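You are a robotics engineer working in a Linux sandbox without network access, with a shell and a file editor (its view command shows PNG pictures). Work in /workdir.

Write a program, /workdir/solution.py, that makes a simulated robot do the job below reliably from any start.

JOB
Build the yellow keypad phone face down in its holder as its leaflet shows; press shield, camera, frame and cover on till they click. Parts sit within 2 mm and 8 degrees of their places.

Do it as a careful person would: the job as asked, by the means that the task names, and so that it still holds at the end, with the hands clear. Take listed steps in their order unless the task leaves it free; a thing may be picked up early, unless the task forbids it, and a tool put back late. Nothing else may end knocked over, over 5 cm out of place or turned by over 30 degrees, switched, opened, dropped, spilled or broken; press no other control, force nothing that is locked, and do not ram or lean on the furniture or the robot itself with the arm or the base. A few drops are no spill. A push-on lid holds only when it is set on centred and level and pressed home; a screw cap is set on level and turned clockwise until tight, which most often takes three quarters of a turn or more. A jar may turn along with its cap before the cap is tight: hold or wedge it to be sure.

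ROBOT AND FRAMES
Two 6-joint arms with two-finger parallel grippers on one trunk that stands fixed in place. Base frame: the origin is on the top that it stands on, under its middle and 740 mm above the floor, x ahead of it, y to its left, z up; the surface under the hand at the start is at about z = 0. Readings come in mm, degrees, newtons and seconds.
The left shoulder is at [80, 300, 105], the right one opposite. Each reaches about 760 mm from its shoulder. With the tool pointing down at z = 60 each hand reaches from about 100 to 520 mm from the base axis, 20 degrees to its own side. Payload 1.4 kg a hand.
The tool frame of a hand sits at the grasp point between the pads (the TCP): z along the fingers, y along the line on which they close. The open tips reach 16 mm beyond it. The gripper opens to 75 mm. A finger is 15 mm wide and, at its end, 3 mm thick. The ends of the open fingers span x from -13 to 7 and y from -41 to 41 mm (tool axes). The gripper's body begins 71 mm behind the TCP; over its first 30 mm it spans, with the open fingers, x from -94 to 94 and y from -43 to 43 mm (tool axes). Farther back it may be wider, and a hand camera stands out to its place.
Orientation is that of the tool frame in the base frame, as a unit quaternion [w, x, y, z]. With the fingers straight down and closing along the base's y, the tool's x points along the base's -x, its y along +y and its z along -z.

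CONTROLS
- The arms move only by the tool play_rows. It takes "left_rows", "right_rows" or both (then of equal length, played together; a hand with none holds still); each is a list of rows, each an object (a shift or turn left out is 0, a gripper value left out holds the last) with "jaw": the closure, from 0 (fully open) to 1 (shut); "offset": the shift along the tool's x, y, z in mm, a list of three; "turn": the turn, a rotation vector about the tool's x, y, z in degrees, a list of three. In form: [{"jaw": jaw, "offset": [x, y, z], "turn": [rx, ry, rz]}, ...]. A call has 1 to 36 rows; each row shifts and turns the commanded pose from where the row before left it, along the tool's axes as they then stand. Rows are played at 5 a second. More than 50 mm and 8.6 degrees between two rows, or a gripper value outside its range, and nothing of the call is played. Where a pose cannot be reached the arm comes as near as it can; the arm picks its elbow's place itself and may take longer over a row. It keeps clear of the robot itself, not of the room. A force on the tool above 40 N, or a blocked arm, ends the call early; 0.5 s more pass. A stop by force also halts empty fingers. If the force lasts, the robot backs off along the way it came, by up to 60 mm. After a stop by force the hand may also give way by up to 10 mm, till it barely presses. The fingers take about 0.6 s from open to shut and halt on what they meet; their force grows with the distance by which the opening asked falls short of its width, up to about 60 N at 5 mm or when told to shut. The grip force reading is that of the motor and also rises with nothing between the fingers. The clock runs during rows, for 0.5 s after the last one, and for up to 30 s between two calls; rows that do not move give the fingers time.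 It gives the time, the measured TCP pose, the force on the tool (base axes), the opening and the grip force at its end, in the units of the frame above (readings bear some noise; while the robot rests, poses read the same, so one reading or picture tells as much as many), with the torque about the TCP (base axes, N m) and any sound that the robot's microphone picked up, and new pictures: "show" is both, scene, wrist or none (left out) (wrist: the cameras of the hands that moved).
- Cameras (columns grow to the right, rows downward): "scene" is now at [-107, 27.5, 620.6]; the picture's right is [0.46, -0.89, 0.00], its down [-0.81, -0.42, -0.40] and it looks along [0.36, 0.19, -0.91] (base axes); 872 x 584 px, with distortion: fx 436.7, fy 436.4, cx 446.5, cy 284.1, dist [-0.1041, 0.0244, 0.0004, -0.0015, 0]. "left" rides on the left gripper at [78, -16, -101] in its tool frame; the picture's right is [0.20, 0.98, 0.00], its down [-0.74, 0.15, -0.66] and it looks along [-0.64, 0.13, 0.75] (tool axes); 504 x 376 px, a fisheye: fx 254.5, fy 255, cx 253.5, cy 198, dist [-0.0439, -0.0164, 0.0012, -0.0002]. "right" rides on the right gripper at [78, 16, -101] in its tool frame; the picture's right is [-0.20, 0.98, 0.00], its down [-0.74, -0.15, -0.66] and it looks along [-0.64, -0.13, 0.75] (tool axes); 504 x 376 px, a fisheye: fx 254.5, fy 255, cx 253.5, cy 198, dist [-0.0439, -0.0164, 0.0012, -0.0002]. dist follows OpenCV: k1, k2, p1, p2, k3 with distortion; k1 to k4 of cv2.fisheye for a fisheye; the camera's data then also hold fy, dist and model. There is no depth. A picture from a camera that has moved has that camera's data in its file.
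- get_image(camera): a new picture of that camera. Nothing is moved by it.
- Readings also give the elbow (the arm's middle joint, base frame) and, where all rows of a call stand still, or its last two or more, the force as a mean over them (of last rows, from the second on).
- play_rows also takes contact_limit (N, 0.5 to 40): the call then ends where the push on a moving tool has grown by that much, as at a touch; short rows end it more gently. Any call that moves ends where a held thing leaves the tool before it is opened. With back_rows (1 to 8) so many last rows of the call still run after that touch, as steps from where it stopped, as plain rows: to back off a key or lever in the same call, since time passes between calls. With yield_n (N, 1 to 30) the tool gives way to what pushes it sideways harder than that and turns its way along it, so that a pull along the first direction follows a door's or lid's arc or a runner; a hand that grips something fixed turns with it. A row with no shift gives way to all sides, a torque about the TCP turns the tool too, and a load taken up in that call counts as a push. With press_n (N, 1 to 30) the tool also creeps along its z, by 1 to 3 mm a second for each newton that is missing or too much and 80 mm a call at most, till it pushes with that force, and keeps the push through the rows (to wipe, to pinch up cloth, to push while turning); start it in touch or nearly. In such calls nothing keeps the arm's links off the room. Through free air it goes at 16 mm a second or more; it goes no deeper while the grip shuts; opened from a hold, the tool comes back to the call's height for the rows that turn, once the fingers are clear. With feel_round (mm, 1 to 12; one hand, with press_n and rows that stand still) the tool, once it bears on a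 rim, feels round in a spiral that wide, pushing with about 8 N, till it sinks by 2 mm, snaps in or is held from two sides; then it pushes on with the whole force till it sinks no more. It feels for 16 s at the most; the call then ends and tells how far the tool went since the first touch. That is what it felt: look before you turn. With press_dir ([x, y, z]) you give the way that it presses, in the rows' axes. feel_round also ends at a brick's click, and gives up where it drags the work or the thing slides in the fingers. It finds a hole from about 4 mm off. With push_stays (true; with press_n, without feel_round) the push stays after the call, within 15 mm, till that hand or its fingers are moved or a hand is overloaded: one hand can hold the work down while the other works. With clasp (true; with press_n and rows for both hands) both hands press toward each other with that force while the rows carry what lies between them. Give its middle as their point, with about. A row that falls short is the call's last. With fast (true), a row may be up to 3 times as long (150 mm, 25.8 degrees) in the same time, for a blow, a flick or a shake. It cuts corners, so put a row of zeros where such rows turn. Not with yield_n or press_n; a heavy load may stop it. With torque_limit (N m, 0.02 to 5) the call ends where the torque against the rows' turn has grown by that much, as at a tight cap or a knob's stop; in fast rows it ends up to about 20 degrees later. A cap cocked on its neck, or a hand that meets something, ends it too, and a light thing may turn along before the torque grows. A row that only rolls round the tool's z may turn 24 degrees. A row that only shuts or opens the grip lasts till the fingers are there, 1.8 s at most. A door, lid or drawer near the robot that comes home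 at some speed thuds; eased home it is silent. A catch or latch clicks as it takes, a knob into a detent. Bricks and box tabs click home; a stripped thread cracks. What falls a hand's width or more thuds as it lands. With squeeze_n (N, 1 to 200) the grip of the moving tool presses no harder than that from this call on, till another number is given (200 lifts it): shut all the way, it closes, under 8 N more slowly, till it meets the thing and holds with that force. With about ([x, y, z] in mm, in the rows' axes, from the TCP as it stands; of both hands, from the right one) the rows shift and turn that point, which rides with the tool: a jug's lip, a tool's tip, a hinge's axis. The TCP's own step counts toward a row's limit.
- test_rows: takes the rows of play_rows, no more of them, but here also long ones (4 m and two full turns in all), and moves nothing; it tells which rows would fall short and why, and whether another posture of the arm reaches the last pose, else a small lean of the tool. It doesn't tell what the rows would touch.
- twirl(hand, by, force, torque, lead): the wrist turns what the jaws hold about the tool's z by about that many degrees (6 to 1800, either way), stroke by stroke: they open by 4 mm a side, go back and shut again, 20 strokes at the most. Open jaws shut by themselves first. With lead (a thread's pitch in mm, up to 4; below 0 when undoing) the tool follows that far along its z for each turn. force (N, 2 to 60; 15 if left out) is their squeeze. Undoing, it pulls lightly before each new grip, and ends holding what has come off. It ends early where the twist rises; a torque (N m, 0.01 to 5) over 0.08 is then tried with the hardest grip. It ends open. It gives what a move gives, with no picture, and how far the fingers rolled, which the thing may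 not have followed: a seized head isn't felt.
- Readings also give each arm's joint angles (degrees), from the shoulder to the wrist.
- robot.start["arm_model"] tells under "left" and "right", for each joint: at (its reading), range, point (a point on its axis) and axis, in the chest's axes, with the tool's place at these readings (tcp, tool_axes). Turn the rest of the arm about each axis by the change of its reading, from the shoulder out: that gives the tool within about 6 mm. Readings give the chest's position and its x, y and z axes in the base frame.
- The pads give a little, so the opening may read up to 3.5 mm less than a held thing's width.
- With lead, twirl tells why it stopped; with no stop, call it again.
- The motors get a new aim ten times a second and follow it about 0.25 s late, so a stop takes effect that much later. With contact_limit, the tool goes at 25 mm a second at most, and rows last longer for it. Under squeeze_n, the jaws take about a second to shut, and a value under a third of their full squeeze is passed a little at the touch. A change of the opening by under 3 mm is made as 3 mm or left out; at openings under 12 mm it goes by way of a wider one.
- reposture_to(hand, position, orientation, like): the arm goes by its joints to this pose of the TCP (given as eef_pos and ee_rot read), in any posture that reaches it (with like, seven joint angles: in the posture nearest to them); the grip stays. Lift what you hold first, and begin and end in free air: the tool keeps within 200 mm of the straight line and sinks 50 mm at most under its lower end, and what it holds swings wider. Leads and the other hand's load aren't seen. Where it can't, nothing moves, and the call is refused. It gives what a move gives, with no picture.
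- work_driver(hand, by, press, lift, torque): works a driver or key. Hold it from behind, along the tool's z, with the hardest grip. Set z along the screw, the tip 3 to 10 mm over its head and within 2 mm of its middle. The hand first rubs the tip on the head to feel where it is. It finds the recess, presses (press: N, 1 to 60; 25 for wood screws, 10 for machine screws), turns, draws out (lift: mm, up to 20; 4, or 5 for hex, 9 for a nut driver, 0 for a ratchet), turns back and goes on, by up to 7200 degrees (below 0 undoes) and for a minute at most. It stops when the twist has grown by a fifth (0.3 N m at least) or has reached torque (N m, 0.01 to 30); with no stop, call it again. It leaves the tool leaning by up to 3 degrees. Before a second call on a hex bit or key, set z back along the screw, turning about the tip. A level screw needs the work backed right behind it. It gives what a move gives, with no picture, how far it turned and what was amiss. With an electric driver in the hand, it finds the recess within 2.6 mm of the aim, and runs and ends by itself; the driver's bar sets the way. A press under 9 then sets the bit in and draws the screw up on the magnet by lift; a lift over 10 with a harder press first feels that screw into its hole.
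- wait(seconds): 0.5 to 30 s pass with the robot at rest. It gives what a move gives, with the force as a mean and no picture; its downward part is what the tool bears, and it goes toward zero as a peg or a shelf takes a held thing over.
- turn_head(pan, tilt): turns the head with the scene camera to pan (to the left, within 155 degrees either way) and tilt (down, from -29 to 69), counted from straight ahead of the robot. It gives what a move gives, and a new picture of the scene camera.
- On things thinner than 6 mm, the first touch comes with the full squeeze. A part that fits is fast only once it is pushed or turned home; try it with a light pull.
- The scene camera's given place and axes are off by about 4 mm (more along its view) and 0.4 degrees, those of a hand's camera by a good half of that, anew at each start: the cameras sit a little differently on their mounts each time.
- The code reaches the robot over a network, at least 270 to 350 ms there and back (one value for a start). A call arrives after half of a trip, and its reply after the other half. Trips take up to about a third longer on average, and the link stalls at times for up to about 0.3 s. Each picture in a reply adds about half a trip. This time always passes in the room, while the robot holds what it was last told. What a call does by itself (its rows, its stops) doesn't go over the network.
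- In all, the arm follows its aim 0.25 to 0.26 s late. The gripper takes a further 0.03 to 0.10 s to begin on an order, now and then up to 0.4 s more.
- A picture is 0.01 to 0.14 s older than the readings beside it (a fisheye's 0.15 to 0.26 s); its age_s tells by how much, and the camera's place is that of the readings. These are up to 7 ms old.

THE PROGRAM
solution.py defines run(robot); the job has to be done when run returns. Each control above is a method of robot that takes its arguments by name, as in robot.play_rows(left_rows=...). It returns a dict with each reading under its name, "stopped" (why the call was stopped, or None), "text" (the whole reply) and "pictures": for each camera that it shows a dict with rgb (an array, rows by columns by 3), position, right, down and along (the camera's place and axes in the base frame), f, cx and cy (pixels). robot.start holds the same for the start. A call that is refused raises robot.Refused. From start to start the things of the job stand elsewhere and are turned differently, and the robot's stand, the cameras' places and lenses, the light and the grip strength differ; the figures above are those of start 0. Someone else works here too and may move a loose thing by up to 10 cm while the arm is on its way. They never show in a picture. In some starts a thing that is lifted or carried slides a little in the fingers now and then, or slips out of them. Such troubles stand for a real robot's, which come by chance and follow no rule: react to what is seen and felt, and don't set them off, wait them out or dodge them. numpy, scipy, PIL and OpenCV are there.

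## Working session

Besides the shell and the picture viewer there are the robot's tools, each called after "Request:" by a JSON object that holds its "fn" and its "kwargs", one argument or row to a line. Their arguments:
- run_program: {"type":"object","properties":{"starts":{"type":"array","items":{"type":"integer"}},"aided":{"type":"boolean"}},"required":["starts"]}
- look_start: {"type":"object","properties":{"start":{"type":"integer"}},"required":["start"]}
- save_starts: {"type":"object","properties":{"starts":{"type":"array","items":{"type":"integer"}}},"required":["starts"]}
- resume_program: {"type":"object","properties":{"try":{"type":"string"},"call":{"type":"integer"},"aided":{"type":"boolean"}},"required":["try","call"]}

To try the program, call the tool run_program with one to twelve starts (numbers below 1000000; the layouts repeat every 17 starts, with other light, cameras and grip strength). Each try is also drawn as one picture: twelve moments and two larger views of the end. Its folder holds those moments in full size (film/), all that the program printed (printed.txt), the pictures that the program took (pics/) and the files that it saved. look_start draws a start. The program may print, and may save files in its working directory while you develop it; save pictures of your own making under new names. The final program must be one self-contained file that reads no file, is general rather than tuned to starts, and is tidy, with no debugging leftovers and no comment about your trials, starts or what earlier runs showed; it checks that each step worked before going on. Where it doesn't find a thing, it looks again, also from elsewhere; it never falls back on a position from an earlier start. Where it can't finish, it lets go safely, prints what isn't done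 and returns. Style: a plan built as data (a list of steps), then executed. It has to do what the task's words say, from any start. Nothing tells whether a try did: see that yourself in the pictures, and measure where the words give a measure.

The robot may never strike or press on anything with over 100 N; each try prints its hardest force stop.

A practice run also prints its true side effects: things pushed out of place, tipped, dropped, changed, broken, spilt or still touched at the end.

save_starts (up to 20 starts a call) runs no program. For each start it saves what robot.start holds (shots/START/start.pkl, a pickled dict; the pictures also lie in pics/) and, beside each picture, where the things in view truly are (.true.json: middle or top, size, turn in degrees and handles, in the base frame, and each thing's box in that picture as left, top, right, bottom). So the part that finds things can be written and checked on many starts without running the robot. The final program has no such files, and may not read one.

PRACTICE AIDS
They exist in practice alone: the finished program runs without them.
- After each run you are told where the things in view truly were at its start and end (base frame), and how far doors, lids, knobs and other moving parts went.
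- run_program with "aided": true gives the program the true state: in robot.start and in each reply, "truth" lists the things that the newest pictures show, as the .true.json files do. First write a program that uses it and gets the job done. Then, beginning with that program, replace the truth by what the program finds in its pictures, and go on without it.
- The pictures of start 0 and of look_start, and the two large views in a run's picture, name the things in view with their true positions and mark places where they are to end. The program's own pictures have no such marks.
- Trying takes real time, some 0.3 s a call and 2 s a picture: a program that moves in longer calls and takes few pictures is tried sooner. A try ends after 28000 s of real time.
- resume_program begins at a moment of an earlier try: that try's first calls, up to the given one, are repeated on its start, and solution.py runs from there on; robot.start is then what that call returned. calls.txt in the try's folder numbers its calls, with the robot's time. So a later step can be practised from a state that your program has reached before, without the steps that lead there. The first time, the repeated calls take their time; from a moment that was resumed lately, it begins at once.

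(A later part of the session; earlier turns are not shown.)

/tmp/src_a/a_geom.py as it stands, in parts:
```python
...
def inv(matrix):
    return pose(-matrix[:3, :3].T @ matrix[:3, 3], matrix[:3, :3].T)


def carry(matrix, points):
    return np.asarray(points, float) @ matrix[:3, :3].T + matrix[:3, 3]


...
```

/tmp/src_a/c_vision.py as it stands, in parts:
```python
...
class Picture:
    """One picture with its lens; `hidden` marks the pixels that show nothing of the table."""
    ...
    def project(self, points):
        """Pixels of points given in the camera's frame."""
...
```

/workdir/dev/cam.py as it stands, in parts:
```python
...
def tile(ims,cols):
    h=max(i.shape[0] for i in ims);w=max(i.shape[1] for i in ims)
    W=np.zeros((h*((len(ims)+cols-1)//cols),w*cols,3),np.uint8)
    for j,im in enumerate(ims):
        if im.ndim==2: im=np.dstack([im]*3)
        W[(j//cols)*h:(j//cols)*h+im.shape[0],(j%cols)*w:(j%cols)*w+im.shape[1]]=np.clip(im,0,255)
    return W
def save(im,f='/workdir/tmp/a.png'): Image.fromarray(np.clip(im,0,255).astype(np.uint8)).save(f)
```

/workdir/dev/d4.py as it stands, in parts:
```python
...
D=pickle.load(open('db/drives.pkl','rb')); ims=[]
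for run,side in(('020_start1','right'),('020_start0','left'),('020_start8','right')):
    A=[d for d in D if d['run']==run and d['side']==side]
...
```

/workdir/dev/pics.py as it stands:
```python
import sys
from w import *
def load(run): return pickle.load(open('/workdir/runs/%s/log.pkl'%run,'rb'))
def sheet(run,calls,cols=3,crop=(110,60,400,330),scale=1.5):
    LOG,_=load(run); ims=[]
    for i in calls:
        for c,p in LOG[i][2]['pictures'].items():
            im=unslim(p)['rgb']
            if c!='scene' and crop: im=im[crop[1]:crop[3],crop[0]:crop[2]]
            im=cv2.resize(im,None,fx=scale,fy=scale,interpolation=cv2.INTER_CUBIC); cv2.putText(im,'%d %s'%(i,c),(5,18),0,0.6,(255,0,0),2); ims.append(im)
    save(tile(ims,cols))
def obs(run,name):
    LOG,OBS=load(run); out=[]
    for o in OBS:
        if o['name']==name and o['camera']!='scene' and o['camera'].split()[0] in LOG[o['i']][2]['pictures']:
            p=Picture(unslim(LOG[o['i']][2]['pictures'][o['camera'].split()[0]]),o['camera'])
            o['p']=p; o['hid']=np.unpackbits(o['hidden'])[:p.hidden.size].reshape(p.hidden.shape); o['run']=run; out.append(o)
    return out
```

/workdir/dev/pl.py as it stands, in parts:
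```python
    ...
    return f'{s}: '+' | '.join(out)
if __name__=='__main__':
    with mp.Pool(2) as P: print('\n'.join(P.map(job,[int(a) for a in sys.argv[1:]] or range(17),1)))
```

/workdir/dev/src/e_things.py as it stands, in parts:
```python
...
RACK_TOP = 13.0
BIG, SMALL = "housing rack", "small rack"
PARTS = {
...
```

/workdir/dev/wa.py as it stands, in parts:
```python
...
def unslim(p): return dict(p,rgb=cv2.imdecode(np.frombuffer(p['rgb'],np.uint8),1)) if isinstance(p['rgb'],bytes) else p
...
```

```bash
cd /workdir/dev; cat > t.py <<'E'
from pics import *
def crops(run,calls,point,size=56,scale=5):
    LOG,OBS=load(run); ims=[]
    for i in calls:
        for cam,p in LOG[i][2]['pictures'].items():
            P=Picture(unslim(p),cam); im=unslim(p)['rgb']
            O=[o for o in OBS if o['i']==i and o['name'] in('small rack','holder')]
            if O:
                o=O[-1]; cam_pose=o['snap'][1][o['name']]@inv(o['fit'][0])
            else: cam_pose=P.read
            u=P.project(carry(inv(cam_pose),point))
            if 20<u[0]<im.shape[1]-20 and 20<u[1]<im.shape[0]-20:
                im=cv2.resize(cv2.getRectSubPix(im,(size,size),tuple(map(float,u))),None,fx=scale,fy=scale,interpolation=cv2.INTER_CUBIC); cv2.putText(im,'%d'%i,(5,18),0,0.6,(255,0,0),2); ims.append(im)
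    return ims[:5]
if __name__=='__main__':
  save(tile(crops('026_start14',[185,186,187,188,189],(351,-281,8))+crops('026_start14',[173,174,175,176,172],(323,-303,15))+crops('026_start14',[393,396,397,398,448],(289,-300,15))+crops('020_start8',range(408,440),(266,-308,12)),5))
E
python t.py; cp t.py crops.py; grep -v "   see" ../runs/026_start14/lines.txt | awk -F'[][]' '$2>=179 && $2<=188' | cut -c1-200;  grep -v "   see" ../runs/020_start8/lines.txt | awk -F'[][]' '$2>=404 && $2<=425' | cut -c1-200 | head -20
```

```text
[179] TROUBLE the right arm stopped short: stopped in row 5 (right hand): the held thing left the tool; the commanded pose is now the measured one
[181]  scout [ 348.94 -270.6     0.  ] camera [('mera', 0.66, [353.0, -280.0, 5.0]), ('mera', 0.65, [353.0, -281.0, 1.0])]
[181]  scout [ 348.94 -270.6     0.  ] shield [('ield', 0.5, [417.0, -376.0, -1.0]), ('ield', np.float32(0.18), [283.0, -161.0, 4.0])]
[181]  scout [ 348.94 -270.6     0.  ] lamp [('lamp', 0.47, [352.0, -280.0, 5.0]), ('lamp', np.float32(0.09), [398.0, -309.0, 3.0])]
[184]  confirm camera 0.60 [ 352.63 -279.89    5.93   -4.91  -29.56   31.18] 29.58 3 [[351.0, -281.0, 8.0], [6.0, 10.0], -150.0, 180]
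[187]  confirm camera 0.52 [ 351.6  -280.82    6.    -19.29    0.21   27.29] 19.11 3 [[351.0, -281.0, 8.0], [6.0, 10.0], -150.0, 180]
[187]  FOUND camera small rack [ 351.48 -280.43    6.76  -19.29    0.21   27.28] [[351.0, -281.0, 8.0], [6.0, 10.0], -150.0, 180]
[187] right camera kind (0, 90) hold [ 0.    0.9   2.18  3.93 -3.93 89.94] open 21 clear 0.30 to board [ 0.  53.2  1.1  0.   0.   0. ] cost 16.28
[404] TROUBLE the right arm stopped short: stopped in row 4 (right hand): the held thing left the tool; the commanded pose is now the measured one
[407]  scout [ 283.  -311.1    0. ] shield [('ield', 0.32, [243.0, -404.0, 13.0]), ('ield', 0.32, [244.0, -409.0, 4.0])]
[407]  scout [ 283.  -311.1    0. ] lamp [('lamp', np.float32(0.38), [371.0, -322.0, 4.0]), ('side', 0.22, [241.0, -396.0, 2.0])]
[410]  confirm shield 0.34 [ 242.27 -398.75   17.14    6.37   12.88    2.71] 14.37 3 [[266.0, -308.0, 12.0], [6.0, 18.0], 82.0, 152]
[413]  confirm shield 0.28 [ 240.14 -400.39   14.64   15.3   -18.92   64.15] 23.06 3 [[266.0, -308.0, 12.0], [6.0, 18.0], 82.0, 152]
[414]  scout [ 223.  -371.1    0. ] shield [('ield', 0.41, [319.0, -466.0, 3.0]), ('ield', 0.38, [246.0, -404.0, 3.0])]
[414]  scout [ 223.  -371.1    0. ] lamp [('side', 0.29, [245.0, -393.0, 2.0]), ('lamp', 0.09, [277.0, -481.0, 2.0])]
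[415]  scout [ 343.  -371.1    0. ] shield [('ield', 0.41, [239.0, -400.0, 8.0]), ('ield', 0.33, [233.0, -400.0, 10.0])]
[415]  scout [ 343.  -371.1    0. ] lamp [('side', 0.27, [237.0, -392.0, 2.0]), ('side', 0.12, [371.0, -319.0, 3.0])]
[416]  scout [ 343.  -251.1    0. ] shield [('ield', 0.24, [292.0, -314.0, 4.0]), ('ield', 0.23, [292.0, -311.0, 5.0])]
[416]  scout [ 343.  -251.1    0. ] shield [('ield', 0.06, [323.0, -69.0, 38.0]), ('ield', 0.04, [283.0, -175.0, 29.0])]
[416]  scout [ 343.  -251.1    0. ] lamp [('side', 0.3, [371.0, -321.0, 2.0]), ('side', np.float32(0.05), [275.0, -156.0, 4.0])]
[416]  scout [ 343.  -251.1    0. ] lamp [('lamp', 0.45, [395.0, -118.0, 29.0]), ('lamp', 0.37, [293.0, -135.0, 29.0])]
[417]  scout [ 223.  -251.1    0. ] shield [('ield', 0.06, [255.0, -210.0, 3.0]), ('ield', 0.06, [240.0, -313.0, 9.0])]
[417]  scout [ 223.  -251.1    0. ] shield [('ield', 0.27, [297.0, -65.0, 32.0]), ('ield', 0.23, [296.0, -121.0, 37.0])]
[417]  scout [ 223.  -251.1    0. ] lamp [('side', 0.27, [251.0, -143.0, 2.0]), ('side', 0.07, [250.0, -201.0, -1.0])]
[417]  scout [ 223.  -251.1    0. ] lamp [('lamp', 0.39, [290.0, -136.0, 30.0]), ('side', 0.13, [276.0, -79.0, 29.0])]
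[420]  confirm shield 0.11 [ 329.34 -465.44   16.84  -31.     -0.78   34.13] 30.54 3 [[266.0, -308.0, 12.0], [6.0, 18.0], 82.0, 152]
[423]  confirm shield 0.33 [ 242.42 -398.32   16.8     9.25   12.13    3.58] 15.26 3 [[266.0, -308.0, 12.0], [6.0, 18.0], 82.0, 152]
```

View /workdir/tmp/a.png

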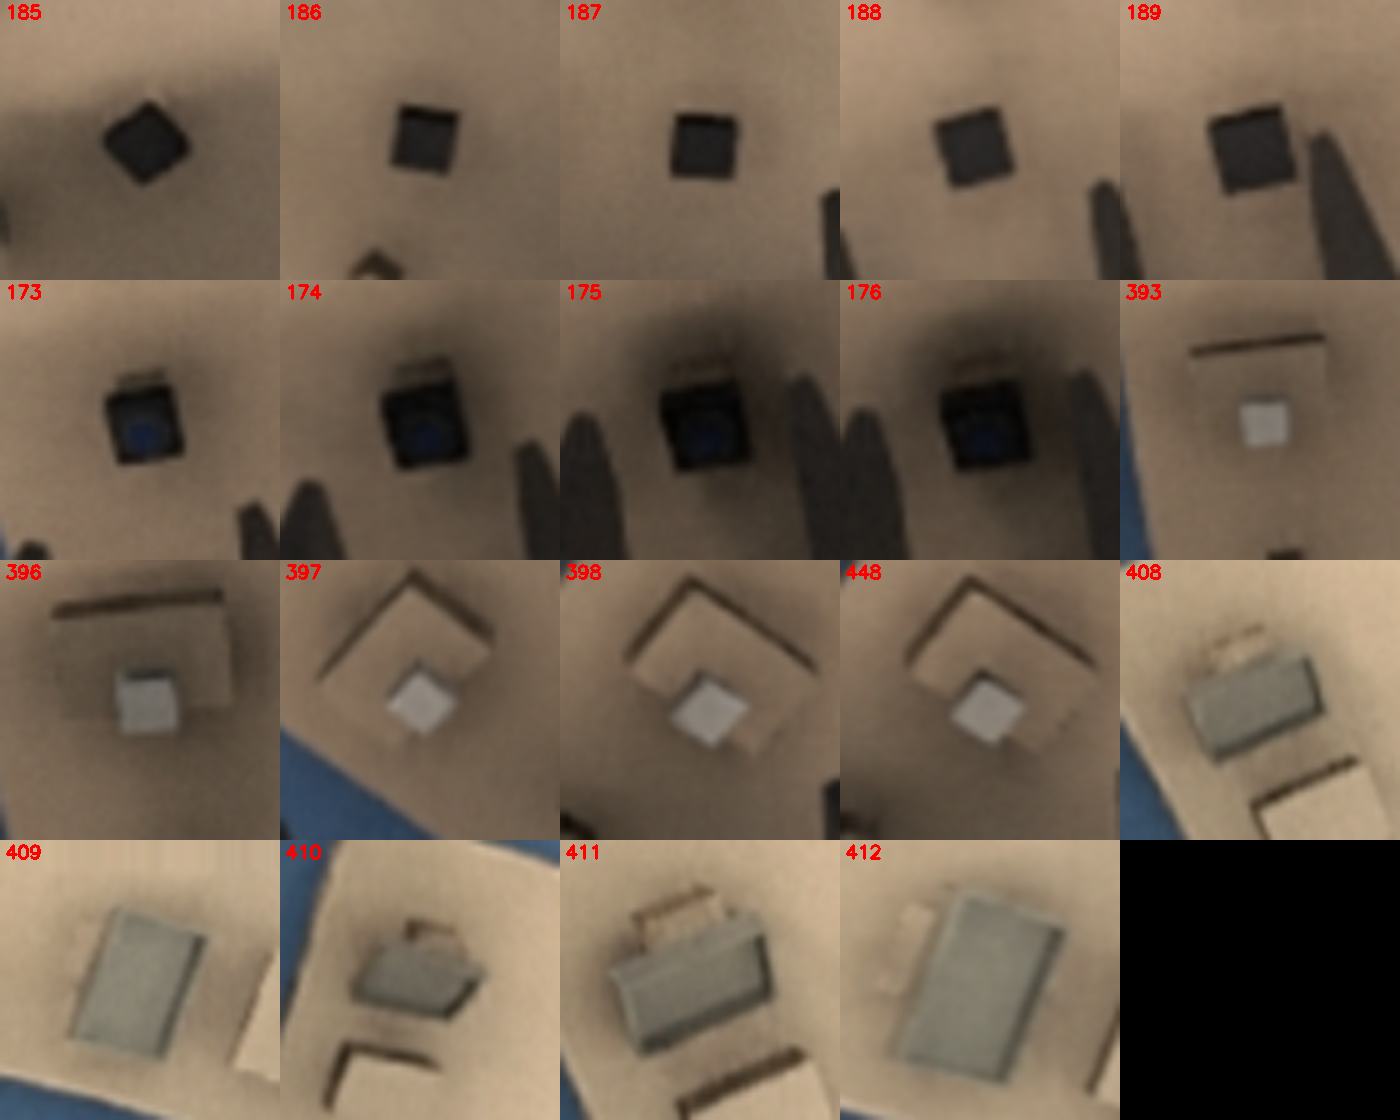

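```bash
cd /workdir/dev; cp -r src src_026; wc -l src/*.py; cat mk.sh; cat src/0_head.py src/a_geom.py src/b_shape.py
```

```text
    16 src/0_head.py
    75 src/a_geom.py
    63 src/b_shape.py
   287 src/c_vision.py
    65 src/d_chain.py
   225 src/e_things.py
    93 src/f_map.py
   234 src/g_hand.py
   120 src/h_sight.py
   133 src/i_bench.py
   184 src/j_find.py
   158 src/k_moves.py
   179 src/l_parts.py
   215 src/m_job.py
  2047 total
#!/bin/bash
cd /workdir/dev; python - "$@" <<'PY'
import glob,sys
open('../solution.py','w').write('\n\n'.join(open(f).read() for f in sorted(glob.glob('src/*.py'))+sys.argv[1:]))
PY
python -m py_compile ../solution.py
grep -q "^def run" ../solution.py || echo NO RUN; python -m pyflakes ../solution.py 2>/dev/null | head
"""Builds the yellow keypad phone face down in its holder, in the order of its leaflet.

Drawn models of the parts are aligned with the cameras' pictures. A Kalman filter holds the poses of all
things together with the errors of the arms' readings, so each look also calibrates the arm that took it.
Lengths are in mm, angles in degrees and forces in N.
"""
import contextlib
import copy
import functools
import itertools
from collections import Counter, deque
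from dataclasses import dataclass

import cv2
import numpy as np
from scipy.spatial.transform import Rotation
# ---------------------------------------------------------------- geometry


def turn(axis, degrees):
    """Rotation matrix about a named axis or a unit vector."""
    vector = np.eye(3)["xyz".index(axis)] if isinstance(axis, str) else np.asarray(axis, float)
    return cv2.Rodrigues(vector * np.radians(degrees))[0]


def rotvec(rotation):
    """Rotation vector in degrees."""
    return Rotation.from_matrix(rotation).as_rotvec(degrees=True)


def pose(position=(0, 0, 0), rotation=None):
    matrix = np.eye(4)
    matrix[:3, 3] = position
    if rotation is not None:
        matrix[:3, :3] = rotation
    return matrix


def flat(x, y, z, yaw=0.0):
    """A level pose."""
    return pose((x, y, z), turn("z", yaw))


def raised(place, rise):
    return pose((0, 0, rise)) @ place


def inv(matrix):
    return pose(-matrix[:3, :3].T @ matrix[:3, 3], matrix[:3, :3].T)


def carry(matrix, points):
    return np.asarray(points, float) @ matrix[:3, :3].T + matrix[:3, 3]


def nudge(step):
    """The pose of a small step: shift in mm, then rotation vector in degrees."""
    return pose(step[:3], turn(step[3:], 1.0))


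def step_of(matrix):
    return np.r_[matrix[:3, 3], rotvec(matrix[:3, :3])]


def yaw_of(matrix):
    return np.degrees(np.arctan2(matrix[1, 0] - matrix[0, 1], matrix[0, 0] + matrix[1, 1]))


def tilt_of(matrix):
    return np.degrees(np.arccos(np.clip(abs(matrix[2, 2]), 0, 1)))


def wrap(degrees, period=360.0):
    return (degrees + period / 2) % period - period / 2


def upright(axes):
    """The rotation nearest to three rounded axes."""
    left, _, right = np.linalg.svd(np.array(axes, float).T)
    return left @ right


def skew(v):
    return np.array([[0, -v[2], v[1]], [v[2], 0, -v[0]], [-v[1], v[0], 0]])


def adjoint(matrix):
    """Turns a small step of a pose's frame into the same step of its parent frame."""
    rotation = matrix[:3, :3]
    lever = skew(matrix[:3, 3]) @ rotation * np.pi / 180
    return np.block([[rotation, lever], [np.zeros((3, 3)), rotation]])
# ---------------------------------------------------------------- shapes


def box(x, y, width, length, low, high, colour, radius=0.0):
    """An upright prism over a rectangle, with rounded corners if a radius is given."""
    outline = []
    for quarter, (sx, sy) in enumerate([(1, 1), (-1, 1), (-1, -1), (1, -1)]):
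        for angle in np.radians(90 * quarter + np.linspace(0, 90, 5 if radius else 1)):
            outline.append((x + sx * (width / 2 - radius) + radius * np.cos(angle),
                            y + sy * (length / 2 - radius) + radius * np.sin(angle)))
    return [(np.array(outline), low, high, colour)]


def disc(x, y, diameter, low, high, colour):
    angles = np.linspace(0, 2 * np.pi, 14, endpoint=False)
    return [(np.c_[x + diameter / 2 * np.cos(angles), y + diameter / 2 * np.sin(angles)], low, high, colour)]


def ring(outer, inner):
    """The wall between two outlines that have the same number of corners."""
    (out, low, high, colour), (hole, *_) = outer[0], inner[0]
    return [(np.r_[out, out[:1], hole[:1], hole[::-1]], low, high, colour)]


def guides(x, y, width, length, leg_x, leg_y, thick, low, high, colour):
    """Four corner brackets round a seat."""
    prisms = []
    for sx in (-1, 1):
        for sy in (-1, 1):
            prisms += box(x + sx * (width - leg_x) / 2, y + sy * (length + thick) / 2, leg_x, thick, low, high, colour)
            prisms += box(x + sx * (width + thick) / 2, y + sy * (length - leg_y) / 2, thick, leg_y, low, high, colour)
    return prisms


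def moved(prisms, x, y, z, yaw=0.0):
    spin = turn("z", yaw)[:2, :2]
    return [(outline @ spin.T + (x, y), low + z, high + z, colour) for outline, low, high, colour in prisms]


class Shape:
    """Prisms broken into coloured faces, in the order in which a view from above paints them."""

    def __init__(self, prisms, level=None):
        self.level = np.median([high for _, _, high, _ in prisms]) if level is None else level
        floors = sorted({high for outline, _, high, _ in prisms if np.ptp(outline, axis=0).min() > 20})
        faces = []
        for order, (outline, low, high, colour) in enumerate(prisms):
            top, side = colour[:3], np.multiply(colour[:3], colour[3] if len(colour) > 3 else 0.8)
            faces.append(((high, 1, order), np.c_[outline, np.full(len(outline), high)], top, (0, 0, 1)))
            cuts = [low] + [z for z in floors if low < z < high] + [high] if high > low else []
            for z0, z1 in zip(cuts, cuts[1:]):
                for (ax, ay), (bx, by) in zip(outline.tolist(), np.roll(outline, -1, axis=0).tolist()):
                    corners = [(ax, ay, z0), (bx, by, z0), (bx, by, z1), (ax, ay, z1)]
                    faces.append(((z1, 0, order), corners, side, (by - ay, ax - bx, 0)))
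        faces.sort(key=lambda face: face[0])
        self.points = np.concatenate([face[1] for face in faces])
        self.ends = np.cumsum([0] + [len(face[1]) for face in faces])
        self.normals = np.array([face[3] for face in faces], float)
        self.low, self.high = self.points.min(0), self.points.max(0)
        squares = self.normals ** 2 / ((self.normals ** 2).sum(1, keepdims=True) + 1e-9)
        heights = np.add.reduceat(self.points[:, 2], self.ends[:-1]) / np.diff(self.ends)
        self.inks = (np.c_[[face[2] for face in faces], np.full(len(faces), 255)].tolist(),
                     np.c_[255 * squares[:, :2], 6 * heights].tolist())
```

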